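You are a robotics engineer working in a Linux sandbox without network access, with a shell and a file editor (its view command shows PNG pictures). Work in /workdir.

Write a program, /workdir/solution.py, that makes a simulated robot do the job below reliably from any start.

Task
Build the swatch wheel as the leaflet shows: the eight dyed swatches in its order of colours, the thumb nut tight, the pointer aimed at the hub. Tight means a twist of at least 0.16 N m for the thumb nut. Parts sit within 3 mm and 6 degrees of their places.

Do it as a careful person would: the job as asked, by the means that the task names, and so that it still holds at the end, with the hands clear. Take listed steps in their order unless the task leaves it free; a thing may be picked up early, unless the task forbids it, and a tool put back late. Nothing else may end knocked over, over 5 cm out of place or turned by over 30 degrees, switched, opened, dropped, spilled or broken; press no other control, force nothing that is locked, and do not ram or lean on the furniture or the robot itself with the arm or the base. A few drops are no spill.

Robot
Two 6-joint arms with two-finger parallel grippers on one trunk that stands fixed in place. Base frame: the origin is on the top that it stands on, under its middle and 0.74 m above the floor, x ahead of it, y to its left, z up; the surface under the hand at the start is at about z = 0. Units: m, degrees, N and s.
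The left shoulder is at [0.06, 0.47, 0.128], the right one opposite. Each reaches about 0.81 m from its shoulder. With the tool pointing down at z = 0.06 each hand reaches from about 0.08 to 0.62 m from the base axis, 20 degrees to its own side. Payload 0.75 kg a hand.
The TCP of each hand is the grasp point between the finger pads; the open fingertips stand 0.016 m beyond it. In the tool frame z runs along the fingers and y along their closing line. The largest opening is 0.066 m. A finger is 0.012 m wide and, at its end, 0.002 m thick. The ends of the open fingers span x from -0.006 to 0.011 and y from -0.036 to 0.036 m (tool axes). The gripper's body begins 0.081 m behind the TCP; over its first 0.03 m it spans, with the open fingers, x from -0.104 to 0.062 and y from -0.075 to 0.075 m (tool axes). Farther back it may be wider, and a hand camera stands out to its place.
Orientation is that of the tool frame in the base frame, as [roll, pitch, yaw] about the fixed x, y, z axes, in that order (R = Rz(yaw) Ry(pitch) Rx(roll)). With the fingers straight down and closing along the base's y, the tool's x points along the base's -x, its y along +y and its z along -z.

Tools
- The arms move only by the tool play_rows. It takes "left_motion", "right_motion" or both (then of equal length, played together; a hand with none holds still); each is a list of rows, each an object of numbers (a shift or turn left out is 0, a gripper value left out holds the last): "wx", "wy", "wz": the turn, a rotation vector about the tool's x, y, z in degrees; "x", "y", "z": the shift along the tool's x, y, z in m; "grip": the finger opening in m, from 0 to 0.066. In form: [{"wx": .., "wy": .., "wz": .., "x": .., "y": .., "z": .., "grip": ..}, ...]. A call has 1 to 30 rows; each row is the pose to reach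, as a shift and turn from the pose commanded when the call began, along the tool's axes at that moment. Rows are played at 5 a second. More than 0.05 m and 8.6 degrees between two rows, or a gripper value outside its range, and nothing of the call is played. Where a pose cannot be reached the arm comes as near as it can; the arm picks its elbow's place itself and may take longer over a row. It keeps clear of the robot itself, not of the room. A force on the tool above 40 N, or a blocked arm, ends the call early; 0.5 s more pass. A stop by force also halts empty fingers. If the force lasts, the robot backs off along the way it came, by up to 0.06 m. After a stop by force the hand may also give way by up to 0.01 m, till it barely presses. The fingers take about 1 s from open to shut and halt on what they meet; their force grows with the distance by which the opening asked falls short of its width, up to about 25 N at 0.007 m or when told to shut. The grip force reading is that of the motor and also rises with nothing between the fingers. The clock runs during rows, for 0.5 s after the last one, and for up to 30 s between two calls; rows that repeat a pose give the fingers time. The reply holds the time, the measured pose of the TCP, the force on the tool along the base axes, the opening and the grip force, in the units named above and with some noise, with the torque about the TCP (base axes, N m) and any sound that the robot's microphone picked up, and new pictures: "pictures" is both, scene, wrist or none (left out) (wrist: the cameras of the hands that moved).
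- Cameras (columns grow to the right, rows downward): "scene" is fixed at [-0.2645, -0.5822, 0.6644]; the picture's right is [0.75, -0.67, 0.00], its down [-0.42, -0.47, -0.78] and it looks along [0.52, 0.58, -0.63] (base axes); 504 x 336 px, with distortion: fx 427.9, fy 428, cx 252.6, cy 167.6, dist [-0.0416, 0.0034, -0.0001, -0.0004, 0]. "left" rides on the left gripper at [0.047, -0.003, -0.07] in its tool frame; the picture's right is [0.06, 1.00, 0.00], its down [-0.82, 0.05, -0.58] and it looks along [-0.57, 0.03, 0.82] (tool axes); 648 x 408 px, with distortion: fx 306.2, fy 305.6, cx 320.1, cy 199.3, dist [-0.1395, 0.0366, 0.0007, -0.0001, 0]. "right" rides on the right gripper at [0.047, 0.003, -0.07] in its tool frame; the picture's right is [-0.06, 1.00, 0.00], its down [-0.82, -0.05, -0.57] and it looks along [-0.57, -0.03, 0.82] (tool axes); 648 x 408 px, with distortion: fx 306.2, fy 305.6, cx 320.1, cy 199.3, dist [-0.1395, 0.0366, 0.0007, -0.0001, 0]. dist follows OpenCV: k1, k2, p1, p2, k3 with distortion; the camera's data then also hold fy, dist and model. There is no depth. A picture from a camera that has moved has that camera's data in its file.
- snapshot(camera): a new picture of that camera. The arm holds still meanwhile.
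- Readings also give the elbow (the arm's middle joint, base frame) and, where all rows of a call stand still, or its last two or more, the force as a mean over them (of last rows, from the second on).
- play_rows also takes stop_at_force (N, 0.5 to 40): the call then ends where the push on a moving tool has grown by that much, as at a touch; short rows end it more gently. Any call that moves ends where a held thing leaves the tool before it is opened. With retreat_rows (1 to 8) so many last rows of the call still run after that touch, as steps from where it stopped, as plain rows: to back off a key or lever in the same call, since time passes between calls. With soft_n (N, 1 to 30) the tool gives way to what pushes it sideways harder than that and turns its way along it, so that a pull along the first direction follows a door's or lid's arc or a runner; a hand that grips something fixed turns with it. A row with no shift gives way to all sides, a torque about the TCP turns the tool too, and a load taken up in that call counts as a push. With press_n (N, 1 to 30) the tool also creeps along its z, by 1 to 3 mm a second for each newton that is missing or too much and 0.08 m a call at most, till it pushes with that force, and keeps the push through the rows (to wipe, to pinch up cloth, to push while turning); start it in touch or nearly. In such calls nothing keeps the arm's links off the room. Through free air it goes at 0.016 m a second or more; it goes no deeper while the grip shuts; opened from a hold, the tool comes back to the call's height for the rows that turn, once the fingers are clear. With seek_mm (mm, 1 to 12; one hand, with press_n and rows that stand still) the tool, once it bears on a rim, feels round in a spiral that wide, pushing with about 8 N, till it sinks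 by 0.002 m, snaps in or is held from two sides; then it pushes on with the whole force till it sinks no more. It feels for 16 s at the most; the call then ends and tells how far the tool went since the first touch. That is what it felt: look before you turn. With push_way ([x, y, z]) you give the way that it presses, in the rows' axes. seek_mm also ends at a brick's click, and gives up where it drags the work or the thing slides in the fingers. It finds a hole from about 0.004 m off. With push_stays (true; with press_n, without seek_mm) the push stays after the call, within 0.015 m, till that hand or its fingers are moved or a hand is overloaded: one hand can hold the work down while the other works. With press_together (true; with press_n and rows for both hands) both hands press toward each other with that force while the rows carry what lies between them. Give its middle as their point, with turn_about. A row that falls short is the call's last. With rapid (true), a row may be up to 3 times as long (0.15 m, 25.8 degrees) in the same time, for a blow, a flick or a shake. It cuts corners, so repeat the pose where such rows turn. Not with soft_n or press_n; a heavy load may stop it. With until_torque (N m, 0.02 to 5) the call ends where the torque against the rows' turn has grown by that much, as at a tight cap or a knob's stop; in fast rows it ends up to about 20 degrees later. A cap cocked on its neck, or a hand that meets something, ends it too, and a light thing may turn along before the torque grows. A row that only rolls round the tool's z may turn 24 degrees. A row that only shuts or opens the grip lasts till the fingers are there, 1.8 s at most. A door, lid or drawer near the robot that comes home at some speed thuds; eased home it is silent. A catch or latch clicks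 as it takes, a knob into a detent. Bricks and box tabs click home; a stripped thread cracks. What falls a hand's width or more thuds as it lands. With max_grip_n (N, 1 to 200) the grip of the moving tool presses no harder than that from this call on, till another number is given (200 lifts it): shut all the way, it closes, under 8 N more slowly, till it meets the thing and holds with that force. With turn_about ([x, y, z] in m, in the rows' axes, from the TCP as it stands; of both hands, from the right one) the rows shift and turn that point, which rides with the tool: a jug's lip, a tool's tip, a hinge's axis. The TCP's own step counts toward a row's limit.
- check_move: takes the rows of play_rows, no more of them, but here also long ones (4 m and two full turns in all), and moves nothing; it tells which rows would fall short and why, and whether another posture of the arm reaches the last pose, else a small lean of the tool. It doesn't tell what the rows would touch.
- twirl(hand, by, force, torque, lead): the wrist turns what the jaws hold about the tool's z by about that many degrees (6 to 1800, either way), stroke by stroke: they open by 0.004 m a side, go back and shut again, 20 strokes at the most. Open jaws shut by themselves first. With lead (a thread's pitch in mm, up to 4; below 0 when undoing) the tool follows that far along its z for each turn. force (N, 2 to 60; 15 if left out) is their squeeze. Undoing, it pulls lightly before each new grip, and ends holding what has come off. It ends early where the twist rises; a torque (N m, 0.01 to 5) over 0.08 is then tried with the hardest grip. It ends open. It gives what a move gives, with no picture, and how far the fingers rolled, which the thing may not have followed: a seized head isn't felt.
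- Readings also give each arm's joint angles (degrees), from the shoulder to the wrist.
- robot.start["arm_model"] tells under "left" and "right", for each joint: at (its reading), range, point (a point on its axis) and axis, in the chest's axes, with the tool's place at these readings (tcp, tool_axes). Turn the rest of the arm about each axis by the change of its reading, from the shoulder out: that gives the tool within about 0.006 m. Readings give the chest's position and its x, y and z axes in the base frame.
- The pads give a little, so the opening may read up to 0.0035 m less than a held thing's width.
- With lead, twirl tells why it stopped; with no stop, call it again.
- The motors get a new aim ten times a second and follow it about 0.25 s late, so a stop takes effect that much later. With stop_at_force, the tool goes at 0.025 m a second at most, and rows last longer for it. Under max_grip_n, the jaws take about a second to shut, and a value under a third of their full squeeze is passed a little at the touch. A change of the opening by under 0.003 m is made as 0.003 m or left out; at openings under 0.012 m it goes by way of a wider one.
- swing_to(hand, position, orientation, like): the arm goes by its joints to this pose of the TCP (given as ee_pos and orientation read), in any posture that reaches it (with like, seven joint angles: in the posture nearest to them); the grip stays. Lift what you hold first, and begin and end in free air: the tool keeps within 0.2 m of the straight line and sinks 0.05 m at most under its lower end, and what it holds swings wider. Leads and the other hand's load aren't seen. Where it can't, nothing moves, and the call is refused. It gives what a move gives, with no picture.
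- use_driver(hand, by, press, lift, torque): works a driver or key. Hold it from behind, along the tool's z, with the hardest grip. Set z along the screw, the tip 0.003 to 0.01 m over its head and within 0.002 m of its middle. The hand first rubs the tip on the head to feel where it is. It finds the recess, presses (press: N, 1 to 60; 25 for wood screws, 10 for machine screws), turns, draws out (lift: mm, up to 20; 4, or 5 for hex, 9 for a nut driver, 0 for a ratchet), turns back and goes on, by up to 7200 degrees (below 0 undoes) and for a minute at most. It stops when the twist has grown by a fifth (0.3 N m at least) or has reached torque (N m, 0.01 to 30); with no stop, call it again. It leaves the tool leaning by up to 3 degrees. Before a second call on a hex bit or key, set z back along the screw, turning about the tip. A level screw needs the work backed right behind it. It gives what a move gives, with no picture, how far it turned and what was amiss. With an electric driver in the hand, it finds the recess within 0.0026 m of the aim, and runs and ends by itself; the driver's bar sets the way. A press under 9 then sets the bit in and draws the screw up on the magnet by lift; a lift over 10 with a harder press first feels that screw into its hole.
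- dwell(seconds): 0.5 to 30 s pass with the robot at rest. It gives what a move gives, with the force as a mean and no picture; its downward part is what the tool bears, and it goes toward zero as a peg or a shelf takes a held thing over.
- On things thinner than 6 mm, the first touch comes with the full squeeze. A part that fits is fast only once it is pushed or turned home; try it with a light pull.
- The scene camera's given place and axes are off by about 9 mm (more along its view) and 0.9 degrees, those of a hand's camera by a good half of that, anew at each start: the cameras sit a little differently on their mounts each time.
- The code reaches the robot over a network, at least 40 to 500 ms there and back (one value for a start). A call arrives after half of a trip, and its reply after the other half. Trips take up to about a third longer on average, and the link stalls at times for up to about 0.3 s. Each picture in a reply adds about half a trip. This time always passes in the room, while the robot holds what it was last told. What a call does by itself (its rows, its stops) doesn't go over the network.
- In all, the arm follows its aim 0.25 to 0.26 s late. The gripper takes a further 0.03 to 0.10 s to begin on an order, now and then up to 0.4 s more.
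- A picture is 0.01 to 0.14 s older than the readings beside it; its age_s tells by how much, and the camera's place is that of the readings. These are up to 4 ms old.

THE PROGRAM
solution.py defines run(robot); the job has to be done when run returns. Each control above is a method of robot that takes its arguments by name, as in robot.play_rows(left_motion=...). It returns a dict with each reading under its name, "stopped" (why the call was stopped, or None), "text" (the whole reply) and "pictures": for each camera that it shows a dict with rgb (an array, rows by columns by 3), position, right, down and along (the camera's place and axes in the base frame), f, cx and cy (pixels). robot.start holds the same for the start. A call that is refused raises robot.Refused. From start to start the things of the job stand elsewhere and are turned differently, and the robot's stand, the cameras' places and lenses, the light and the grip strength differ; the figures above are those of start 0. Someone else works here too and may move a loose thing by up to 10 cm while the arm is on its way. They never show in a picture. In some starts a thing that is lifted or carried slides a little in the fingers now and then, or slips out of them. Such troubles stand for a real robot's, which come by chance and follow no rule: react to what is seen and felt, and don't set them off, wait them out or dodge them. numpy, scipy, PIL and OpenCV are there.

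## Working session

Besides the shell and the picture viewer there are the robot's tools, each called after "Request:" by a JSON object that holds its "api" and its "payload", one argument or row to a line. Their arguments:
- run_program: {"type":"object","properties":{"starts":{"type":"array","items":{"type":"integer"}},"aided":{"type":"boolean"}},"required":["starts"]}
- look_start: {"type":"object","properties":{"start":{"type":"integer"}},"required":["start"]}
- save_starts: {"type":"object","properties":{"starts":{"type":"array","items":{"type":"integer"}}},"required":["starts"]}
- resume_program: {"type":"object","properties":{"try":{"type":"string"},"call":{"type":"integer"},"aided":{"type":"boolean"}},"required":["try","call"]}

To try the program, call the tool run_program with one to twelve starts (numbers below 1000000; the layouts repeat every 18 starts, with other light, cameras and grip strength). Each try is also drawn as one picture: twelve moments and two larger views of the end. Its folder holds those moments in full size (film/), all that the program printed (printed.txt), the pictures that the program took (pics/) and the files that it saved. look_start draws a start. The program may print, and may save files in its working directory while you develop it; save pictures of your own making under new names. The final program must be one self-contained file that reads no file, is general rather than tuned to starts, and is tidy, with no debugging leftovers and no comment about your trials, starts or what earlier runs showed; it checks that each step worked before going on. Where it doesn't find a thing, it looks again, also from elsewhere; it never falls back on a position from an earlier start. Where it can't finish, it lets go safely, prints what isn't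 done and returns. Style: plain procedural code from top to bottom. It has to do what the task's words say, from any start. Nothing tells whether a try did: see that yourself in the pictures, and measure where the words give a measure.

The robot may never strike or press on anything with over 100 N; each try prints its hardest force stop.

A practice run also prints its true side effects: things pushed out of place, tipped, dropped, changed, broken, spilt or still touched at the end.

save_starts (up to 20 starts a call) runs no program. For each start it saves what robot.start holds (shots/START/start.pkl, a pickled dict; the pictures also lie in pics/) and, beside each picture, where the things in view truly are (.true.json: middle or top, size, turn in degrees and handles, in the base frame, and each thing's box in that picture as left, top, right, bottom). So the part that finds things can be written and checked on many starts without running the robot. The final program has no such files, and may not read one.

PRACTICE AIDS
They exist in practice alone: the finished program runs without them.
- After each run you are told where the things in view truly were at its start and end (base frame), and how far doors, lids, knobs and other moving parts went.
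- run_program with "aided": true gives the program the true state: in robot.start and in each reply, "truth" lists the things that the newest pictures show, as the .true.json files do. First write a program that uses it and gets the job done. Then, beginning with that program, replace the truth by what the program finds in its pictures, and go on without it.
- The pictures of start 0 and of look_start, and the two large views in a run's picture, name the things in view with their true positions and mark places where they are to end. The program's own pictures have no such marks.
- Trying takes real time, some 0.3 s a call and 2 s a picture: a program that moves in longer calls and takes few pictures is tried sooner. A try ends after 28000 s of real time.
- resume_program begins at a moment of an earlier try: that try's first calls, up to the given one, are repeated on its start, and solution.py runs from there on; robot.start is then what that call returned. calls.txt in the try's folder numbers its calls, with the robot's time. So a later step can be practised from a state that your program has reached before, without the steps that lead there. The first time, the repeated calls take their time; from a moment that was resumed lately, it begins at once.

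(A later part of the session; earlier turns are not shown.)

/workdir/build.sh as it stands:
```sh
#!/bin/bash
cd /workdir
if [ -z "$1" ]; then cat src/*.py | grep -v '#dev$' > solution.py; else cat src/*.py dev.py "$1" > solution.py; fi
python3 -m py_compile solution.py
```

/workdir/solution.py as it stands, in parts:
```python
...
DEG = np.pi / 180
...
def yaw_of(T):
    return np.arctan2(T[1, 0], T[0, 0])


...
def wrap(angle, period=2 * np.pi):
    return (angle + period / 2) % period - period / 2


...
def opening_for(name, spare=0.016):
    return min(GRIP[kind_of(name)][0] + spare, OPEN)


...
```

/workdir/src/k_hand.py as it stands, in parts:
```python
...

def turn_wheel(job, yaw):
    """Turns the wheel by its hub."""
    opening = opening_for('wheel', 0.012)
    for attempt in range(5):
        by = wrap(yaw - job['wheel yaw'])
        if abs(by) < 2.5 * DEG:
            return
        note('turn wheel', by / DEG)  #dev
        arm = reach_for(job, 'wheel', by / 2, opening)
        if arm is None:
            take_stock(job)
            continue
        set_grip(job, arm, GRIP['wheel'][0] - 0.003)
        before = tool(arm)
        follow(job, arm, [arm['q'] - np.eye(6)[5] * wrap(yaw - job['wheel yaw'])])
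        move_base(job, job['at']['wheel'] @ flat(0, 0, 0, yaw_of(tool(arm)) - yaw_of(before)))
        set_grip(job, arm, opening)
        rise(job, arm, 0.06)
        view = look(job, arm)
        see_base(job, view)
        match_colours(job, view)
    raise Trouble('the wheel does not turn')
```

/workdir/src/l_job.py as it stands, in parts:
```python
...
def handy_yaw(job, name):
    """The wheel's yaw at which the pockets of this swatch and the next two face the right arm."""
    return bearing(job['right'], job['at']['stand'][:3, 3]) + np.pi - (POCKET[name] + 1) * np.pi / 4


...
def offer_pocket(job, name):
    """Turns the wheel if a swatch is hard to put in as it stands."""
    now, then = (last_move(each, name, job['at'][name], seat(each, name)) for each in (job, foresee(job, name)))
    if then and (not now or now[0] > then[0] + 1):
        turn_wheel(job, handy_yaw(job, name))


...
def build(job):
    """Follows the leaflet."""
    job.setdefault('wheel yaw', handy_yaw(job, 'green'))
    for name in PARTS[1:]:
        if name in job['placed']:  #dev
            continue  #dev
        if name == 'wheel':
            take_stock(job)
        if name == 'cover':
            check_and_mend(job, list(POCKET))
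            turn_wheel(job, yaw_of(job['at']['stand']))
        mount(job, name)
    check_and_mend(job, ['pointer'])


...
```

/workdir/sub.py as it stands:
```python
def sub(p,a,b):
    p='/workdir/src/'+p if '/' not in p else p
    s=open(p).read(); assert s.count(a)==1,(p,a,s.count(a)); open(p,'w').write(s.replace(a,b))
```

```bash
cd /workdir; cat src/i_plan.py; cat dev.py; cat xfull.py
```

```text
# ---------------------------------------------------------------- choosing grips

# Width of each part between the fingers, and how high over its underside their tips are set.
GRIP = {'collar': (0.040, 0.004), 'wheel': (0.0316, 0.010), 'swatch': (0.054, 0.0082), 'cover': (0.0354, 0.007),
        'spacer': (0.022, 0.0018), 'nut': (0.0318, 0.004), 'pointer': (0.014, 0.044)}
ROUND = ('collar', 'cover', 'spacer', 'nut')
# How far the fingers may lean against a part's axis when it goes into its place; the nut is turned about their line.
STEEPEST = {'nut': 0, 'wheel': 10, 'swatch': 20, 'pointer': 30}
PAD = np.array([0.0005, 0.0, FINGERTIP - 0.005])
HOVER, PUSH, NARROW = 0.04, 0.045, 0.013


def opening_for(name, spare=0.016):
    return min(GRIP[kind_of(name)][0] + spare, OPEN)


def entry_of(name):
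    """How high over its place a part begins to fit."""
    return {'swatch': 0.007, 'pointer': 0.0256 - SEAT['pointer']}.get(kind_of(name)) or AXLE_TOP - SEAT[name]


def hover_over(name):
    return max(entry_of(name) + 0.014, 0.028)


def grip_pose(name, azimuth, lean):
    """The tool's pose in the axes of a part that it grips."""
    axes = downward(azimuth, lean)
    height = GRIP[kind_of(name)][1] + 0.005 * np.cos(lean) + 0.007 * abs(np.sin(lean))
    return pose(height * UP - axes @ PAD, axes)


def grips(name, steepest):
    azimuths = {'swatch': (90, 270), 'pointer': (0, 180)}.get(kind_of(name), range(0, 360, 15))
    leans = np.arange(-steepest, steepest + 1, 10)
    found = [grip_pose(name, azimuth * DEG, lean * DEG) for azimuth in azimuths for lean in leans]
    if name == 'pointer':
        # Held across, it has a finger under its blade, which needs room.
        found += [pose(-0.021 * UP) @ grip_pose(name, azimuth * DEG, lean * DEG) for azimuth in (90, 270) for lean in leans[abs(leans) >= 50]]
    return found


def all_grips(name):
    return grips(name, 110 if name == 'pointer' else 50)


def tips_clear(job, T, opening):
    """Whether the fingertips stay over the ground with the tool at T."""
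    tips = carry(T, cuboid((-0.006, 0.011), (-opening / 2 - 0.002, 0, opening / 2 + 0.002), (FINGERTIP,)))
    return (tips[:, 2] - ground(job, tips)).min() > 0.001


def over_ground(job, P, G, opening, least):
    """The grip, raised as far as the fingertips need to clear the ground; or None."""
    lifted = (pose(rise * P[2, :3]) @ G for rise in np.arange(least, 0.0071, 0.001))
    return next((G for G in lifted if tips_clear(job, P @ G, opening)), None)


def strain(job, arm, T, rise, opening, points):
    """What it costs an arm to have its tool at T and come there from that far above; infinite where it can't."""
    q = joints_for(arm, T)
    spare = min(slack(q), slack(joints_for(arm, pose(rise * UP) @ T)))
    if spare < 1.5 * DEG:
        return np.inf
    room = clearance(job, T, opening, points)
    if room < 0.0008:
        return np.inf
    # An arm that is nearly straight holds its height badly.
    lean, stretch = (np.pi - tilt_of(T)) / (15 * DEG), max(58 * DEG - q[2], 0) / (14 * DEG)
    return 0.002 / room + 2 * DEG / spare + lean ** 2 + stretch ** 2 + 0.03 * abs(q[5])


def spins(name, goal):
    """The poses in which a part may be put in place of this one."""
    step = 45 if name == 'wheel' else 15 if name in ROUND else 360
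    return [goal @ flat(0, 0, 0, spin * DEG) for spin in range(0, 360, step)]


def best_goal(job, arm, name, G, goals, points):
    """Among (pose, rise, cost), the cheapest place to take a part to in this grip: gives its cost and pose."""
    return min(((cost + strain(job, arm, P @ G, rise, opening_for(name, 0.008), points), P)
                for goal, rise, cost in goals for P in spins(name, goal)), key=lambda option: option[0])


def picks(job, name, P, options):
    """The ways to grip a part at P, as (cost, arm, grip), the cheapest first; one that has been tried costs more."""
    points, opening, ways = obstacles(job, name), opening_for(name), []
    options = [G for G in options if (P @ G)[2, 2] < -0.55]
    if name == 'pointer' and tilt_of(P) < 30 * DEG:
        options = [G for G in options if abs(G[1, 1]) > 0.9]
    for least in (0, 0.004):
        for G in (over_ground(job, P, G, opening, least) for G in options):
            if G is not None:
                tried = sum(norm(offset(P @ G, T) / np.repeat((0.01, 8 * DEG), 3)) < 1 for T in job['tried'])
                ways += [(tried + strain(job, job[hand], P @ G, HOVER, opening, points), job[hand], G) for hand in HANDS]
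        ways = [way for way in ways if way[0] < np.inf]
        if ways:
            break
    return sorted(ways, key=lambda way: way[0])


def plan(job, name, ways, goals):
    """The cheapest move (cost, arm, grip, goal) from one of the ways to grip a part to one of the goals, or None."""
    points, known, best = obstacles(job, name), {}, (np.inf,)
    for cost, arm, G in ways:
        if cost >= best[0] or not goals:
            break
        key = (arm['hand'], *G[2, :3].round(3)) if name in ROUND else len(known)
        if key not in known:
            known[key] = best_goal(job, arm, name, G, goals, points)
        if cost + known[key][0] < best[0]:
            best = (cost + known[key][0], arm, G, known[key][1])
    return best if len(best) > 1 else None


def last_move(job, name, P, goal):
    """The move that takes a part from P into its place."""
    options = grips(name, STEEPEST.get(kind_of(name), 40))
    return plan(job, name, picks(job, name, P, options), [(goal, hover_over(name), 0)])


def free_spots(job, name):
    """Level spots with room to set a part down, the nearest to it first."""
    radius = SHAPE[kind_of(name)]['radius']
    spots, points = cuboid(np.arange(0.16, 0.47, 0.02), np.arange(-0.4, 0.41, 0.02), (0,)), obstacles(job, name)
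    room = np.array([norm((points - spot)[:, :2]).min() for spot in spots])
    room = np.minimum(room, norm((spots - job['at']['stand'][:3, 3])[:, :2]) - SHAPE['wheel']['radius'])
    spots = spots[(room > radius + (0.04 if name == 'pointer' else 0.022)) & (np.abs(on_board(job, spots)) > radius + 0.01)]
    chosen = []
    for spot in spots[np.argsort(norm(spots - job['at'][name][:3, 3]))]:
        if all(norm(spot - other) > 0.05 for other in chosen):
            chosen.append(spot)
    return [spot + ground(job, spot) * UP for spot in chosen]


def layings(name, spot, face):
    return [flat(*spot, yaw * DEG) @ face for yaw in range(0, PERIOD.get(kind_of(name), 1), 30)]


def move_aside(job, name, face, options, onward):
    """The move that sets a part down on a face, at a spot from which onward(pose) knows a cheap way on."""
    ways, goals = picks(job, name, job['at'][name], options), []
    for spot in free_spots(job, name) * bool(ways):
        move = plan(job, name, ways, [(P, HOVER, then[0]) for P in layings(name, spot, face) for then in [onward(P)] if then])
        goals += [move] * bool(move)
        if len(goals) == 4:
            break
    return min(goals, key=lambda move: move[0], default=None)


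def staging_move(job, name, later, goal):
    """The move to a free spot from which a part can reach its goal later, or at least be gripped better."""
    move = move_aside(job, name, np.eye(4), grips(name, 50), lambda P: last_move(later, name, P, goal))
    return move or move_aside(job, name, resting_face(name, job['at'][name]), all_grips(name),
                              lambda P: next(iter(picks(later, name, P, grips(name, 50))), None))


def pushes(job, name):
    """Yields the ways (cost, arm, first and last pose of the tool) to push a part to where it can be gripped."""
    P, points = job['at'][name], obstacles(job, name)
    own = carry(P, SHAPE[kind_of(name)]['rough'])
    middle = own.mean(0) * (1, 1, 0)
    for angle in np.arange(0, 360, 30) * DEG:
        way = heading(angle)
        shift = PUSH * way
        room = min(norm((points[:, None] - own[::4] - share * shift)[..., :2]).min() for share in (0.5, 1))
        onward = picks(job, name, pose(shift) @ P, all_grips(name))
        if not onward or room < 0.005 or ground(job, middle + shift) > ground(job, middle):
            continue
        behind = middle - (((middle - own) @ way).max() + 0.014) * way
        swept = carry(flat(*behind, angle), cuboid(np.linspace(-0.012, PUSH + 0.02, 5), (-0.01, 0.01), (0,)))
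        tip = behind + (ground(job, swept).max() + 0.004) * UP
        for axes in (downward(angle + side, lean * DEG) for side in (0, np.pi) for lean in (-20, 0, 20)):
            first = pose(tip - FINGERTIP * axes[:, 2], axes)
            last = pose(shift + 0.008 * way) @ first
            for arm in (job[hand] for hand in HANDS):
                cost = strain(job, arm, first, HOVER, NARROW, np.r_[points, own]) + strain(job, arm, last, HOVER, NARROW, points)
                if cost < np.inf:
                    yield cost + onward[0][0], arm, first, last


import pickle, time, traceback, sys, os
class Tap:
    def __init__(s, r):
        s.r=r; s.Refused=r.Refused; s.start=r.start; s.log=[]; s.n=0; s.rec('start',{},r.start); s.truth={}; s.tr(r.start)
    def tr(s,q):
        for t in q.get('truth') or []: s.truth[t['name'].replace(' swatch','').replace('wheel stand','stand').replace('pointer post','pointer').split()[-1]]=t
    def rec(s,name,kw,r):
        q=dict(r); q['call']=(name,kw); q['pictures']={c:dict(p,rgb=cv2.imencode('.png',p['rgb'])[1]) for c,p in (r.get('pictures') or {}).items()}; s.log.append(q)
    def __getattr__(s,name):
        def f(**kw):
            s.n+=1
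            try: r=getattr(s.r,name)(**kw)
            except s.Refused as e:
                s.log.append(dict(call=(name,kw),refused=str(e),pictures={})); note('REFUSED',name,e); raise
            s.rec(name,kw,r); s.tr(r)
            extra=[l for l in r['text'].split('\n') if not l.startswith(('left_','right_','chest ','time:','pictures','left joints allow','right joints allow','truth','taken'))]
            if extra or r.get('stopped'): note('  TEXT',name,r.get('stopped'),' | '.join(extra)[:500])
            return r
        return f
TAP=None; OUT=[]
def note(*a):
    with np.printoptions(precision=2,suppress=True,linewidth=200):
        OUT.append(f"[{TAP.n} {next((q['time'] for q in TAP.log[::-1] if 'time' in q),0):.0f}s] "+' '.join(f'{x:.2f}' if isinstance(x,float) else str(x) for x in a))
def mm(v): return np.asarray(v)*([1e3]*3+[57.3]*3)[:len(v)]
def truth_pose(name):
    t=TAP.truth[name]; a=t['yaw']*DEG; c=np.array(t['centre'])+heading(a)*{'stand':-0.032,'pointer':0.0145}.get(name,0)
    return flat(c[0],c[1],c[2]-t['size'][2]/2,a)
def say_truth(name):
    t=TAP.truth.get(name); note('   truth',name,t and (t['centre'],t['yaw'],t['tilt'],t['foot_top_z']),t and {k:v for k,v in t.items() if k not in('name','centre','size','yaw','tilt','foot_top_z','box')} or '')
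def checkpoint(job,tag):
    pickle.dump({k:v for k,v in job.items() if k!='robot'},open(f'ck_{tag}.pkl','wb')); note('CHECKPOINT',tag,'call',TAP.n)
def restore(robot,path):
    job=pickle.load(open(path,'rb')); job['robot']=robot; take_in(job,robot.start); return job
def dev_run(robot,body):
    global TAP
    [_watch(f) for f in ('see_held','see_base','seated','see_loose','see_socket','miss_parts')]; TAP=Tap(robot); OUT.clear(); t0=time.time(); c0=time.process_time()
    try: body(TAP)
    except Exception: note(traceback.format_exc()); print('EXC',traceback.format_exc().split('\n')[-2][:100])
    finally:
        note('real',time.time()-t0,'cpu',time.process_time()-c0)
        pickle.dump(CASES,open('cases.pkl','wb')); pickle.dump(TAP.log,open('log.pkl','wb')); open('notes.txt','w').write('\n'.join(OUT)+'\n')
CASES=[]
def _watch(fn):
    import copy
    f=globals()[fn]
    def g(job,*a):
        view=next(x for x in a if isinstance(x,dict) and 'rgb' in x)
        CASES.append((fn,TAP.n,copy.deepcopy({k:v for k,v in job.items() if k not in('robot','reply')}),view['hand'],[x for x in a if isinstance(x,str)]))
        return f(job,*a)
    globals()[fn]=g
_run=run
def run(robot): dev_run(robot,_run)
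```

```bash
cd /workdir; ls runs | tail -8; ls runs/025_start12 | head -30; cat nn.sh; grep -h "turn wheel" -A0 runs/025_*/notes.txt | head -40; ls *.py
```

```text
024_start8
024_start9
025_start0
025_start12
025_start24
025_start28
025_start4
025_start5
calls.txt
cases.pkl
ck_blue.pkl
ck_collar.pkl
ck_cover.pkl
ck_green.pkl
ck_nut.pkl
ck_orange.pkl
ck_pink.pkl
ck_pointer.pkl
ck_purple.pkl
ck_red.pkl
ck_spacer.pkl
ck_survey.pkl
ck_teal.pkl
ck_wheel.pkl
ck_yellow.pkl
film
film.png
log.pkl
notes.txt
pics
printed.txt
solution.py
#!/bin/bash
# nn.sh RUN START... : the unusual lines of the notes
r=$(printf %03d $1); shift
for s in "$@"; do echo "== $s"; grep -E 'PUSH|LOST|FORGET|FAILED|NOT SEEN|HELD UP|WRONG|PUT AWAY|MEND|STOPPED|TEXT|REFUSED|found|missing|aside|tight travel|circle 4|Error|real' runs/${r}_start$s/notes.txt | grep -v 'torque grew' | cut -c1-${W:-170}; done
[163 353s] turn wheel -135.98
--
[238 500s] turn wheel -133.50
--
[298 626s] turn wheel -150.53
--
[159 333s] turn wheel -134.45
--
[235 470s] turn wheel -133.66
--
[304 604s] turn wheel -151.51
--
[183 346s] turn wheel -179.27
--
[194 372s] turn wheel -5.79
--
[263 480s] turn wheel -138.43
--
[275 508s] turn wheel -11.32
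--
[307 568s] turn wheel 65.10
--
[177 359s] turn wheel 178.87
--
[298 564s] turn wheel 113.94
--
[159 313s] turn wheel -133.32
--
[236 456s] turn wheel -133.91
--
[292 565s] turn wheel -154.00
--
[162 340s] turn wheel -134.58
--
[242 490s] turn wheel -132.92
--
[252 508s] turn wheel -4.56
--
[310 617s] turn wheel -160.87
ba0.py
ba1.py
dev.py
devlib.py
exp.py
fing.py
fing2.py
kin0.py
kin1.py
kin2.py
ld.py
mont.py
off.py
pv.py
rep.py
shape0.py
solution.py
sub.py
t1.py
t10.py
t11.py
t12.py
t13.py
t14.py
t15.py
t16.py
t17.py
t18.py
t19.py
t2.py
t20.py
t21.py
t22.py
t23.py
t24.py
t25.py
t26.py
t27.py
t28.py
t29.py
t3.py
t30.py
t31.py
t32.py
t33.py
t4.py
t5.py
t6.py
t7.py
t8.py
t9.py
x1.py
x2.py
x3.py
x4.py
x5.py
x6.py
x7.py
x8.py
x9.py
xfull.py
```

```bash
cd /workdir; cat runs/025_start12/printed.txt | head; for s in 0 12 24 28 4 5; do echo == $s; grep -A45 "turn wheel" runs/025_start$s/notes.txt | grep -E "turn wheel|  base|colours" | tail -12; grep "truth red\|truth pointer" runs/025_start$s/notes.txt | tail -2; done
```

```text
The swatch wheel is built.
== 0
[273 575s]   base 0.79902387 392 [ 0.09  0.74  0.2  -0.03  0.09 -1.  ]
[283 595s]   base 0.84559774 302 [-0.24 -0.72 -0.29 -0.1   0.02  0.26]
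[293 609s]   base 0.7809112 374 [ 0.03 -0.07  0.04 -0.17  0.04 -0.38]
[296 620s]   base 0.89223105 880 [-0.35  0.25 -0.12  0.32 -0.28 -0.06]
[298 626s] turn wheel -150.53
[300 629s]   base 0.79706675 549 [-0.1  -0.21 -0.41  0.21 -0.12 -0.01]
[310 648s]   base 0.7819996 571 [ 0.17  0.45  0.   -0.   -0.27  0.18]
[310 648s]   colours [3.78 0.   0.   0.   0.   0.   0.   0.  ]
[322 667s]   base 0.8603577 182 [-0.42 -0.18  0.16  0.28  0.08 -0.14]
[330 679s]   base 0.84045047 335 [ 0.21  0.08  0.03 -0.23 -0.04  0.07]
[341 704s]   base 0.862607 319 [-0.13 -0.01 -0.2  -0.18  0.19  0.24]
[347 713s]   base 0.9101908 435 [ 0.08 -0.11  0.17  0.18 -0.05 -0.01]
[196 421s]    truth red ([0.276, 0.051, 0.06], -162.0, 0, [0.051, 0.069]) 
[467 982s]    truth pointer ([0.335, -0.033, 0.051], -91.0, 0, [0.017, 0.084]) 
== 12
[263 528s]   base 0.77689254 271 [-0.06  0.98  0.4  -0.11  0.34  0.01]
[270 538s]   base 0.8187197 321 [ 0.09 -0.3   0.16  0.28 -0.03 -0.06]
[280 558s]   base 0.87693036 318 [ 0.62 -0.63 -0.52 -0.25 -0.15 -0.35]
[291 580s]   base 0.83391714 266 [ 0.15  0.22 -0.18 -0.04  0.11 -0.68]
[304 604s] turn wheel -151.51
[306 609s]   base 0.81275415 539 [-0.49 -0.12 -0.28  0.21  0.12  0.03]
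[315 625s]   base 0.7780088 560 [ 0.5   0.44 -0.42 -0.18 -0.34  2.32]
[315 625s]   colours [3.56 0.   0.   0.   0.   0.   0.   0.  ]
[326 643s]   base 0.79512197 205 [-0.27 -0.41  0.07 -0.16 -0.01 -0.02]
[333 654s]   base 0.81845236 336 [-0.03  0.02 -0.22  0.09  0.02  0.08]
[345 672s]   base 0.82293224 305 [-0.28  0.32 -0.12 -0.18 -0.07 -0.04]
[351 680s]   base 0.84677625 380 [-0.04 -0.49  0.08  0.16 -0.04  0.04]
[192 400s]    truth red ([0.276, 0.049, 0.06], -162.0, 0, [0.051, 0.069]) 
[488 942s]    truth pointer ([0.335, -0.032, 0.051], -90.0, 0, [0.017, 0.084]) 
== 24
[295 544s]   base 0.8365753 277 [-0.01 -1.01  0.8  -0.09 -0.55 -0.77]
[302 552s]   base 0.81000096 360 [ 0.45  0.13  0.01  0.16  0.22 -0.25]
[305 563s]   base 0.8327107 870 [-0.47  0.99 -0.35 -0.09  0.11  0.37]
[307 568s]   base 0.8701486 875 [-0.23 -0.87  0.16  0.14 -0.05 -0.1 ]
[307 568s] turn wheel 65.10
[309 574s]   base 0.74956894 567 [ 0.26  0.95 -0.71 -0.22  0.15  0.17]
[318 586s]   base 0.75284034 595 [-0.66 -1.19  0.18  0.31 -0.25 -0.52]
[318 586s]   colours [4.22 0.   0.   0.   0.   0.   0.   0.  ]
[328 604s]   base 0.82280606 193 [ 0.41  0.41  0.02 -0.16  0.26  0.08]
[335 613s]   base 0.7435622 359 [-0.23 -0.01 -0.03  0.22  0.06 -0.08]
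[345 633s]   base 0.7619252 298 [ 0.25 -0.89  0.13  0.01 -0.15 -0.04]
[351 640s]   base 0.7729311 376 [-0.12 -0.28  0.04 -0.05  0.08 -0.12]
[483 914s]    truth pointer ([0.408, -0.087, 0.043], 121.0, 0, [0.009, 0.076]) 
[504 951s]    truth pointer ([0.279, 0.162, 0.051], 87.0, 0, [0.017, 0.084]) 
== 28
[189 388s]   base 0.9136523 547 [-0.4  -0.4  -0.23  0.12 -0.24  0.54]
[189 388s]   colours [3.11 0.   0.   0.   0.   0.   0.   0.  ]
[202 412s]   base 0.8362195 219 [0.62 0.25 0.41 0.12 0.17 0.11]
[211 423s]   base 0.8091583 312 [-0.13 -0.01 -0.12  0.02 -0.25 -0.37]
[298 564s] turn wheel 113.94
[300 570s]   base 0.8583846 577 [ 0.78  0.51 -0.67 -0.17  0.12  0.03]
[310 586s]   base 0.86643285 612 [-0.39 -0.76  0.19 -0.01 -0.11  0.22]
[310 586s]   colours [4.44 0.   0.   0.   0.   0.   0.   0.  ]
[319 603s]   base 0.8918687 246 [ 0.64 -0.01 -0.11  0.12  0.2   0.06]
[329 616s]   base 0.85675675 370 [-0.12  0.28 -0.01 -0.   -0.04 -0.02]
[339 634s]   base 0.80879915 439 [-0.07  0.11 -0.05  0.04  0.03  0.02]
[346 646s]   base 0.8366973 482 [ 0.07 -0.25 -0.1   0.01  0.01  0.  ]
[464 896s]    truth pointer ([0.419, -0.353, 0.043], -150.0, 0, [0.009, 0.076]) 
[489 935s]    truth pointer ([0.284, -0.081, 0.051], -90.0, 0, [0.017, 0.084]) 
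== 4
[267 516s]   base 0.8166762 395 [-0.15 -0.18  0.02 -0.17 -0.03  0.16]
[277 535s]   base 0.8689721 313 [-0.14  0.72 -0.32 -0.16  0.03 -0.07]
[287 548s]   base 0.8070569 409 [ 0.43  0.2   0.2  -0.08  0.01 -0.17]
[290 560s]   base 0.8566088 903 [-0.93  0.06  0.13 -0.06 -0.49  0.01]
[292 565s] turn wheel -154.00
[294 568s]   base 0.78849685 556 [-1.21  0.35 -0.8   0.22  0.03 -0.01]
[303 582s]   base 0.78742987 575 [ 0.96  0.25  0.44 -0.48 -0.1   1.87]
[303 582s]   colours [3.89 0.   0.   0.   0.   0.   0.   0.  ]
[315 600s]   base 0.8941799 189 [-0.7   0.29 -0.31  0.28 -0.22 -0.07]
[323 609s]   base 0.8224852 338 [ 0.07  0.23  0.34 -0.16  0.16  0.02]
[335 630s]   base 0.8584099 379 [ 0.07 -0.35 -0.17 -0.01 -0.06 -0.03]
[346 642s]   base 0.8551214 447 [ 0.08 -0.02 -0.08 -0.01 -0.01  0.  ]
[193 384s]    truth red ([0.276, 0.051, 0.06], -162.0, 0, [0.051, 0.069]) 
[459 876s]    truth pointer ([0.334, -0.029, 0.051], -89.0, 0, [0.017, 0.084]) 
== 5
[287 569s]   base 0.79934835 336 [ 0.05 -0.02  0.21  0.05 -0.17 -0.05]
[298 591s]   base 0.86626714 289 [ 0.84 -0.13 -0.67 -0.41 -0.05 -0.44]
[305 601s]   base 0.78014576 372 [ 0.16  0.    0.08  0.12  0.07 -0.13]
[308 612s]   base 0.85693455 884 [-0.61 -0.04  0.49 -0.    0.23  0.11]
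[310 617s] turn wheel -160.87
[312 620s]   base 0.823867 547 [-0.16  0.16 -0.3  -0.03  0.03  0.03]
[320 635s]   base 0.76128477 568 [ 0.12  0.44  0.5  -0.18 -0.39  2.54]
[320 635s]   colours [4.11 0.   0.   0.   0.   0.   0.   0.  ]
[329 651s]   base 0.8541947 192 [-0.14 -0.2  -0.77  0.06  0.22 -0.01]
[339 664s]   base 0.7985374 321 [-0.16 -0.18  0.28 -0.17 -0.24 -0.08]
[348 682s]   base 0.860527 374 [ 0.17  0.01 -0.2   0.01 -0.13  0.05]
[359 696s]   base 0.79460955 489 [-0.27 -0.05  0.06 -0.01  0.03 -0.01]
[194 406s]    truth red ([0.255, 0.068, 0.06], -160.0, 0, [0.051, 0.069]) 
[496 1000s]    truth pointer ([0.304, -0.012, 0.051], -95.0, 0, [0.017, 0.084]) 
```

```bash
cd /workdir; cat > /tmp/e.py <<'EOF'
from sub import sub
sub('k_hand.py', '''def turn_wheel(job, yaw):
    """Turns the wheel by its hub."""
    opening = opening_for('wheel', 0.012)
    for attempt in range(5):
        by = wrap(yaw - job['wheel yaw'])
        if abs(by) < 2.5 * DEG:
            return''', '''def turn_wheel(job, yaw, tolerance):
    """Turns the wheel by its hub."""
    opening = opening_for('wheel', 0.012)
    for attempt in range(6):
        by = wrap(yaw - job['wheel yaw'])
        if abs(by) < tolerance + 0.4 * DEG * attempt:
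            return''')
sub('l_job.py', "turn_wheel(job, handy_yaw(job, name))", "turn_wheel(job, handy_yaw(job, name), 5 * DEG)")
sub('l_job.py', "turn_wheel(job, yaw_of(job['at']['stand']))", "turn_wheel(job, yaw_of(job['at']['stand']), 0.5 * DEG)")
sub('l_job.py', "job.setdefault('wheel yaw', handy_yaw(job, 'green'))", "job['wheel yaw'] = handy_yaw(job, 'green')")
EOF
cat sub.py; cp /tmp/e.py tmp_e.py; python3 tmp_e.py; rm tmp_e.py; ./build.sh xfull.py; grep -n "turn_wheel" solution.py
```

```text
def sub(p,a,b):
    p='/workdir/src/'+p if '/' not in p else p
    s=open(p).read(); assert s.count(a)==1,(p,a,s.count(a)); open(p,'w').write(s.replace(a,b))
1752:def turn_wheel(job, yaw, tolerance):
1799:        turn_wheel(job, handy_yaw(job, name), 5 * DEG)
1921:            turn_wheel(job, yaw_of(job['at']['stand']), 0.5 * DEG)
```

Request:
{"api": "run_program", "payload": {
  "starts": [100,101,102,103,104,105],
  "aided": false
}}

```text
start 100: the program ran to its end; ended at 966 s after 516 calls; force stops 0; side effects: none; picture: runs/026_start100/film.png
truly, at the start (base frame, m): wheel stand middle [0.285, -0.012, 0.057], turned -90.0 degrees; bearing collar middle [0.152, -0.037, 0.015], turned 136.0 degrees; ribbed wheel middle [0.272, 0.361, 0.021], turned -66.0 degrees; red swatch middle [0.318, -0.28, 0.018], turned 171.0 degrees; orange swatch middle [0.184, -0.183, 0.018], turned -22.0 degrees; yellow swatch middle [0.4, -0.27, 0.018], turned -15.0 degrees; green swatch middle [0.226, -0.317, 0.018], turned 38.0 degrees; teal swatch middle [0.305, -0.175, 0.018], turned 175.0 degrees; blue swatch middle [0.4, -0.175, 0.018], turned -5.0 degrees; purple swatch middle [0.126, -0.315, 0.009], turned 81.0 degrees; pink swatch middle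 [0.327, -0.399, 0.018], turned 74.0 degrees; hub cover middle [0.41, 0.16, 0.018], turned -90.0 degrees; hub spacer middle [0.41, 0.084, 0.014], turned -35.0 degrees; pointer post middle [0.501, -0.386, 0.007], turned -55.0 degrees; thumb nut middle [0.451, -0.08, 0.018], turned 157.0 degrees; swatch board middle [0.315, 0.01, 0.005], turned -90.0 degrees
truly, at the end (base frame, m): wheel stand middle [0.285, -0.012, 0.057], turned -90.0 degrees; ribbed wheel middle [0.285, 0.02, 0.057], turned 180.0 degrees; red swatch middle [0.285, -0.043, 0.06], turned -90.0 degrees; orange swatch middle [0.241, -0.024, 0.06], turned -135.0 degrees; yellow swatch middle [0.223, 0.02, 0.06], turned 180.0 degrees; green swatch middle [0.241, 0.065, 0.06], turned 135.0 degrees; teal swatch middle [0.286, 0.084, 0.06], turned 90.0 degrees; blue swatch middle [0.329, 0.064, 0.06], turned 45.0 degrees; purple swatch middle [0.349, 0.02, 0.06], turned 0.0 degrees; pink swatch middle [0.33, -0.025, 0.06], turned -44.0 degrees; hub cover middle [0.285, 0.02, 0.079], turned -49.0 degrees; hub spacer middle [0.285, 0.019, 0.093], turned 43.0 degrees; pointer post middle [0.285, -0.084, 0.051], turned -90.0 degrees; thumb nut middle [0.285, 0.02, 0.107], turned -131.0 degrees
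The swatch wheel is built.

start 101: the program ran to its end; ended at 846 s after 465 calls; force stops 0; side effects: none; picture: runs/026_start101/film.png
truly, at the start (base frame, m): wheel stand middle [0.335, 0.038, 0.057], turned -90.0 degrees; bearing collar middle [0.208, 0.034, 0.017], turned -111.0 degrees; ribbed wheel middle [0.332, 0.384, 0.021], turned -81.0 degrees; red swatch middle [0.355, -0.22, 0.018], turned 0.0 degrees; orange swatch middle [0.216, -0.106, 0.018], turned 89.0 degrees; yellow swatch middle [0.487, -0.18, 0.018], turned 9.0 degrees; green swatch middle [0.22, -0.333, 0.018], turned 37.0 degrees; teal swatch middle [0.376, -0.119, 0.018], turned -110.0 degrees; blue swatch middle [0.48, -0.071, 0.018], turned 122.0 degrees; purple swatch middle [0.213, -0.183, 0.018], turned -175.0 degrees; pink swatch middle [0.362, -0.362, 0.018], turned 155.0 degrees; hub cover middle [0.46, 0.21, 0.018], turned -90.0 degrees; hub spacer middle [0.367, 0.195, 0.014], turned -153.0 degrees; pointer post middle [0.539, -0.311, 0.034], turned -174.0 degrees; thumb nut middle [0.48, 0.01, 0.018], turned -90.0 degrees; swatch board middle [0.365, 0.06, 0.005], turned -90.0 degrees
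truly, at the end (base frame, m): wheel stand middle [0.335, 0.039, 0.057], turned -90.0 degrees; ribbed wheel middle [0.335, 0.071, 0.057], turned -179.0 degrees; red swatch middle [0.336, 0.008, 0.06], turned -90.0 degrees; orange swatch middle [0.291, 0.026, 0.06], turned -134.0 degrees; yellow swatch middle [0.272, 0.07, 0.06], turned -179.0 degrees; green swatch middle [0.289, 0.115, 0.06], turned 136.0 degrees; teal swatch middle [0.334, 0.134, 0.06], turned 91.0 degrees; blue swatch middle [0.378, 0.116, 0.06], turned 46.0 degrees; purple swatch middle [0.397, 0.072, 0.06], turned 1.0 degrees; pink swatch middle [0.38, 0.027, 0.06], turned -44.0 degrees; hub cover middle [0.335, 0.071, 0.079], turned -49.0 degrees; hub spacer middle [0.335, 0.07, 0.093], turned -112.0 degrees; pointer post middle [0.335, -0.033, 0.051], turned -90.0 degrees; thumb nut middle [0.335, 0.071, 0.107], turned 43.0 degrees
The swatch wheel is built.

start 102: the program ran to its end; ended at 919 s after 502 calls; force stops 0; side effects: none; picture: runs/026_start102/film.png
truly, at the start (base frame, m): wheel stand middle [0.335, 0.038, 0.057], turned -90.0 degrees; bearing collar middle [0.171, 0.264, 0.01], turned -56.0 degrees; ribbed wheel middle [0.381, 0.406, 0.021], turned -69.0 degrees; red swatch middle [0.353, -0.208, 0.018], turned -1.0 degrees; orange swatch middle [0.26, -0.125, 0.018], turned -170.0 degrees; yellow swatch middle [0.47, -0.22, 0.018], turned 169.0 degrees; green swatch middle [0.205, -0.358, 0.016], turned 36.0 degrees; teal swatch middle [0.355, -0.125, 0.018], turned 175.0 degrees; blue swatch middle [0.45, -0.125, 0.018], turned -5.0 degrees; purple swatch middle [0.22, -0.236, 0.018], turned 40.0 degrees; pink swatch middle [0.324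, -0.335, 0.018], turned 139.0 degrees; hub cover middle [0.429, 0.203, 0.018], turned 95.0 degrees; hub spacer middle [0.496, 0.082, 0.014], turned 15.0 degrees; pointer post middle [0.407, -0.283, 0.043], turned 179.0 degrees; thumb nut middle [0.48, 0.01, 0.018], turned -90.0 degrees; swatch board middle [0.365, 0.06, 0.005], turned -90.0 degrees
truly, at the end (base frame, m): wheel stand middle [0.335, 0.039, 0.057], turned -90.0 degrees; ribbed wheel middle [0.335, 0.071, 0.057], turned -179.0 degrees; red swatch middle [0.335, 0.008, 0.06], turned -89.0 degrees; orange swatch middle [0.291, 0.026, 0.06], turned -134.0 degrees; yellow swatch middle [0.272, 0.069, 0.06], turned -179.0 degrees; green swatch middle [0.29, 0.114, 0.06], turned 136.0 degrees; teal swatch middle [0.334, 0.134, 0.06], turned 91.0 degrees; blue swatch middle [0.378, 0.116, 0.06], turned 46.0 degrees; purple swatch middle [0.397, 0.072, 0.06], turned 0.0 degrees; pink swatch middle [0.38, 0.027, 0.06], turned -44.0 degrees; hub cover middle [0.335, 0.071, 0.079], turned 136.0 degrees; hub spacer middle [0.334, 0.071, 0.093], turned 126.0 degrees; pointer post middle [0.335, -0.033, 0.051], turned -90.0 degrees; thumb nut middle [0.335, 0.071, 0.107], turned 60.0 degrees
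The swatch wheel is built.

start 103: the program ran to its end; ended at 980 s after 469 calls; force stops 0; side effects: none; picture: runs/026_start103/film.png
truly, at the start (base frame, m): wheel stand middle [0.335, 0.038, 0.057], turned -90.0 degrees; bearing collar middle [0.2, 0.027, 0.015], turned 152.0 degrees; ribbed wheel middle [0.381, 0.426, 0.021], turned -62.0 degrees; red swatch middle [0.355, -0.22, 0.018], turned 0.0 degrees; orange swatch middle [0.215, -0.08, 0.018], turned 86.0 degrees; yellow swatch middle [0.45, -0.22, 0.018], turned -15.0 degrees; green swatch middle [0.2, -0.307, 0.015], turned 78.0 degrees; teal swatch middle [0.355, -0.125, 0.018], turned 175.0 degrees; blue swatch middle [0.45, -0.125, 0.018], turned -5.0 degrees; purple swatch middle [0.26, -0.22, 0.018], turned 165.0 degrees; pink swatch middle [0.355, -0.315, 0.018], turned 5.0 degrees; hub cover middle [0.46, 0.21, 0.018], turned -90.0 degrees; hub spacer middle [0.357, 0.229, 0.014], turned 101.0 degrees; pointer post middle [0.485, -0.292, 0.043], turned -46.0 degrees; thumb nut middle [0.5, -0.04, 0.018], turned 86.0 degrees; swatch board middle [0.365, 0.06, 0.005], turned -90.0 degrees
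truly, at the end (base frame, m): wheel stand middle [0.334, 0.039, 0.057], turned -90.0 degrees; ribbed wheel middle [0.334, 0.072, 0.057], turned 180.0 degrees; red swatch middle [0.334, 0.008, 0.06], turned -90.0 degrees; orange swatch middle [0.29, 0.027, 0.06], turned -135.0 degrees; yellow swatch middle [0.271, 0.071, 0.06], turned 180.0 degrees; green swatch middle [0.29, 0.116, 0.06], turned 135.0 degrees; teal swatch middle [0.334, 0.134, 0.06], turned 90.0 degrees; blue swatch middle [0.379, 0.115, 0.06], turned 45.0 degrees; purple swatch middle [0.397, 0.071, 0.06], turned -1.0 degrees; pink swatch middle [0.378, 0.027, 0.06], turned -45.0 degrees; hub cover middle [0.334, 0.071, 0.079], turned -65.0 degrees; hub spacer middle [0.335, 0.072, 0.093], turned 135.0 degrees; pointer post middle [0.335, -0.032, 0.051], turned -90.0 degrees; thumb nut middle [0.334, 0.071, 0.107], turned -112.0 degrees
The swatch wheel is built.

start 104: the program ran to its end; ended at 1082 s after 482 calls; force stops 0; side effects: none; picture: runs/026_start104/film.png
truly, at the start (base frame, m): wheel stand middle [0.335, 0.038, 0.057], turned -90.0 degrees; bearing collar middle [0.207, 0.096, 0.016], turned -163.0 degrees; ribbed wheel middle [0.345, 0.36, 0.021], turned -90.0 degrees; red swatch middle [0.355, -0.22, 0.018], turned 0.0 degrees; orange swatch middle [0.102, -0.051, 0.009], turned -22.0 degrees; yellow swatch middle [0.467, -0.255, 0.018], turned -16.0 degrees; green swatch middle [0.227, -0.301, 0.018], turned 7.0 degrees; teal swatch middle [0.355, -0.125, 0.018], turned 175.0 degrees; blue swatch middle [0.45, -0.125, 0.018], turned -5.0 degrees; purple swatch middle [0.214, -0.213, 0.018], turned -171.0 degrees; pink swatch middle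 [0.36, -0.36, 0.018], turned -33.0 degrees; hub cover middle [0.46, 0.21, 0.018], turned -90.0 degrees; hub spacer middle [0.491, 0.063, 0.014], turned 108.0 degrees; pointer post middle [0.447, -0.326, 0.043], turned -6.0 degrees; thumb nut middle [0.489, -0.034, 0.018], turned -4.0 degrees; swatch board middle [0.365, 0.06, 0.005], turned -90.0 degrees
truly, at the end (base frame, m): wheel stand middle [0.335, 0.039, 0.057], turned -90.0 degrees; ribbed wheel middle [0.335, 0.071, 0.057], turned -179.0 degrees; red swatch middle [0.335, 0.009, 0.06], turned -89.0 degrees; orange swatch middle [0.291, 0.026, 0.06], turned -134.0 degrees; yellow swatch middle [0.272, 0.07, 0.06], turned -179.0 degrees; green swatch middle [0.29, 0.116, 0.06], turned 136.0 degrees; teal swatch middle [0.333, 0.134, 0.06], turned 91.0 degrees; blue swatch middle [0.378, 0.116, 0.06], turned 46.0 degrees; purple swatch middle [0.398, 0.072, 0.06], turned 0.0 degrees; pink swatch middle [0.38, 0.028, 0.06], turned -45.0 degrees; hub cover middle [0.334, 0.071, 0.079], turned -58.0 degrees; hub spacer middle [0.335, 0.071, 0.093], turned -55.0 degrees; pointer post middle [0.335, -0.032, 0.051], turned -90.0 degrees; thumb nut middle [0.335, 0.071, 0.107], turned -15.0 degrees
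The swatch wheel is built.

start 105: the program ran to its end; ended at 1059 s after 527 calls; force stops 0; side effects: none; picture: runs/026_start105/film.png
truly, at the start (base frame, m): wheel stand middle [0.335, -0.012, 0.057], turned -90.0 degrees; bearing collar middle [0.252, 0.224, 0.019], turned -130.0 degrees; ribbed wheel middle [0.312, 0.399, 0.021], turned 90.0 degrees; red swatch middle [0.355, -0.27, 0.018], turned 0.0 degrees; orange swatch middle [0.199, -0.093, 0.015], turned -81.0 degrees; yellow swatch middle [0.45, -0.27, 0.018], turned -15.0 degrees; green swatch middle [0.225, -0.359, 0.018], turned 110.0 degrees; teal swatch middle [0.355, -0.175, 0.018], turned 175.0 degrees; blue swatch middle [0.45, -0.175, 0.018], turned -5.0 degrees; purple swatch middle [0.26, -0.27, 0.018], turned 165.0 degrees; pink swatch middle [0.355, -0.365, 0.018], turned 5.0 degrees; hub cover middle [0.46, 0.16, 0.018], turned -90.0 degrees; hub spacer middle [0.452, 0.058, 0.014], turned 117.0 degrees; pointer post middle [0.454, -0.468, 0.022], turned -118.0 degrees; thumb nut middle [0.442, -0.018, 0.018], turned 110.0 degrees; swatch board middle [0.365, 0.01, 0.005], turned -90.0 degrees
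truly, at the end (base frame, m): wheel stand middle [0.334, -0.011, 0.057], turned -90.0 degrees; ribbed wheel middle [0.334, 0.021, 0.057], turned -1.0 degrees; red swatch middle [0.333, -0.042, 0.06], turned -90.0 degrees; orange swatch middle [0.289, -0.023, 0.06], turned -136.0 degrees; yellow swatch middle [0.27, 0.021, 0.06], turned 180.0 degrees; green swatch middle [0.29, 0.066, 0.06], turned 134.0 degrees; teal swatch middle [0.335, 0.084, 0.06], turned 90.0 degrees; blue swatch middle [0.379, 0.065, 0.06], turned 44.0 degrees; purple swatch middle [0.397, 0.02, 0.06], turned -1.0 degrees; pink swatch middle [0.378, -0.024, 0.06], turned -45.0 degrees; hub cover middle [0.335, 0.021, 0.079], turned -61.0 degrees; hub spacer middle [0.334, 0.021, 0.093], turned 37.0 degrees; pointer post middle [0.335, -0.082, 0.051], turned -89.0 degrees; thumb nut middle [0.334, 0.021, 0.107], turned -99.0 degrees
The swatch wheel is built.
```

```bash
cd /workdir; ./nn.sh 26 100 101 102 103 104 105; for s in 100 101 102 103 104 105; do grep twist runs/026_start$s/notes.txt | tail -4 | awk '{printf "%s ", $5}'; echo; done; grep -c "turn wheel" runs/026_*/notes.txt
```

```text
== 100
[52 147s]   tight travel 0.01
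[62 163s]   tight travel 0.01
[201 405s] set aside purple [ 260. -360.    9.]
[204 414s]   FORGET purple
[204 414s] FAILED TRY purple
[206 418s] found purple None [  80.97 -225.03    0.02] 0.06
[412 793s] set aside pointer [ 340.   -360.     15.43]
[452 851s]   NOT SEEN IN HAND pointer
[452 851s] FAILED TRY pointer
[452 851s] PUT AWAY pointer
[459 861s]   FORGET pointer
[461 866s] found pointer None [ 360.44 -159.79   14.76] 75.56
[461 866s] set aside pointer [ 400.   -120.     15.43]
[477 892s] set aside pointer [ 320. -200.    9.]
[487 906s]   NOT SEEN IN HAND pointer
[487 906s] FAILED TRY pointer
[487 906s] PUT AWAY pointer
[494 918s]   FORGET pointer
[496 925s] found pointer None [ 396.65 -124.15    8.91] 0.08
[516 966s] real 1871.41 cpu 66.45
== 101
[333 606s] set aside nut [460. 220.   9.]
[465 846s] real 1774.33 cpu 61.39
== 102
[90 203s] set aside green None
[90 203s] PUSH green 1.90
[97 224s]   FORGET green
[99 227s] found green None [ 195.97 -314.94    3.58] 10.82
[107 241s]   TEXT play_rows stopped in row 5 (right hand): the held thing left the tool; the commanded pose is now the measured one stopped in row 5 (right hand): the hel
[107 241s]   LOST green 0.00
[107 241s]   FORGET green
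[108 242s] FAILED TRY green
[111 247s] found green None [ 191.96 -317.1     5.37] 9.07
[360 655s] set aside nut [460. 180.   9.]
[502 919s] real 1828.11 cpu 62.17
== 103
[107 260s] FAILED TRY green
[340 694s] set aside nut [180. -40.   0.]
[469 979s] real 2025.11 cpu 59.77
== 104
[251 582s]     circle 4.00 [ 2.36  1.85  4.87  0.54 -0.17  0.01]
[263 607s]     circle 4.00 [-0.48  0.52  0.88 -0.11  0.23  0.11]
[347 762s] set aside nut [180. -20.   0.]
[482 1082s] real 2216.44 cpu 64.24
== 105
[74 202s] set aside nut [300. 160.   9.]
[426 859s] set aside pointer [ 400. -360.    9.]
[463 933s]     circle 4.00 [ 0.14  3.54  8.03  1.21 -0.63  0.27]
[479 962s]     circle 4.00 [ 0.32  3.43  6.08  0.76 -0.34  0.35]
[492 988s]     circle 4.00 [ 0.22  3.62  6.47  0.92 -0.4   0.07]
[493 990s] FAILED TRY pointer
[493 990s] PUT AWAY pointer
[527 1059s] real 2197.69 cpu 64.71
0.13 0.01 0.31 0.30 
0.05 0.20 0.27 0.30 
0.13 0.20 0.28 0.30 
0.19 0.23 0.28 0.31 
0.02 0.22 0.27 0.24 
0.03 0.21 0.10 0.41 
runs/026_start100/notes.txt:2
runs/026_start101/notes.txt:4
runs/026_start102/notes.txt:4
runs/026_start103/notes.txt:4
runs/026_start104/notes.txt:4
runs/026_start105/notes.txt:2
```

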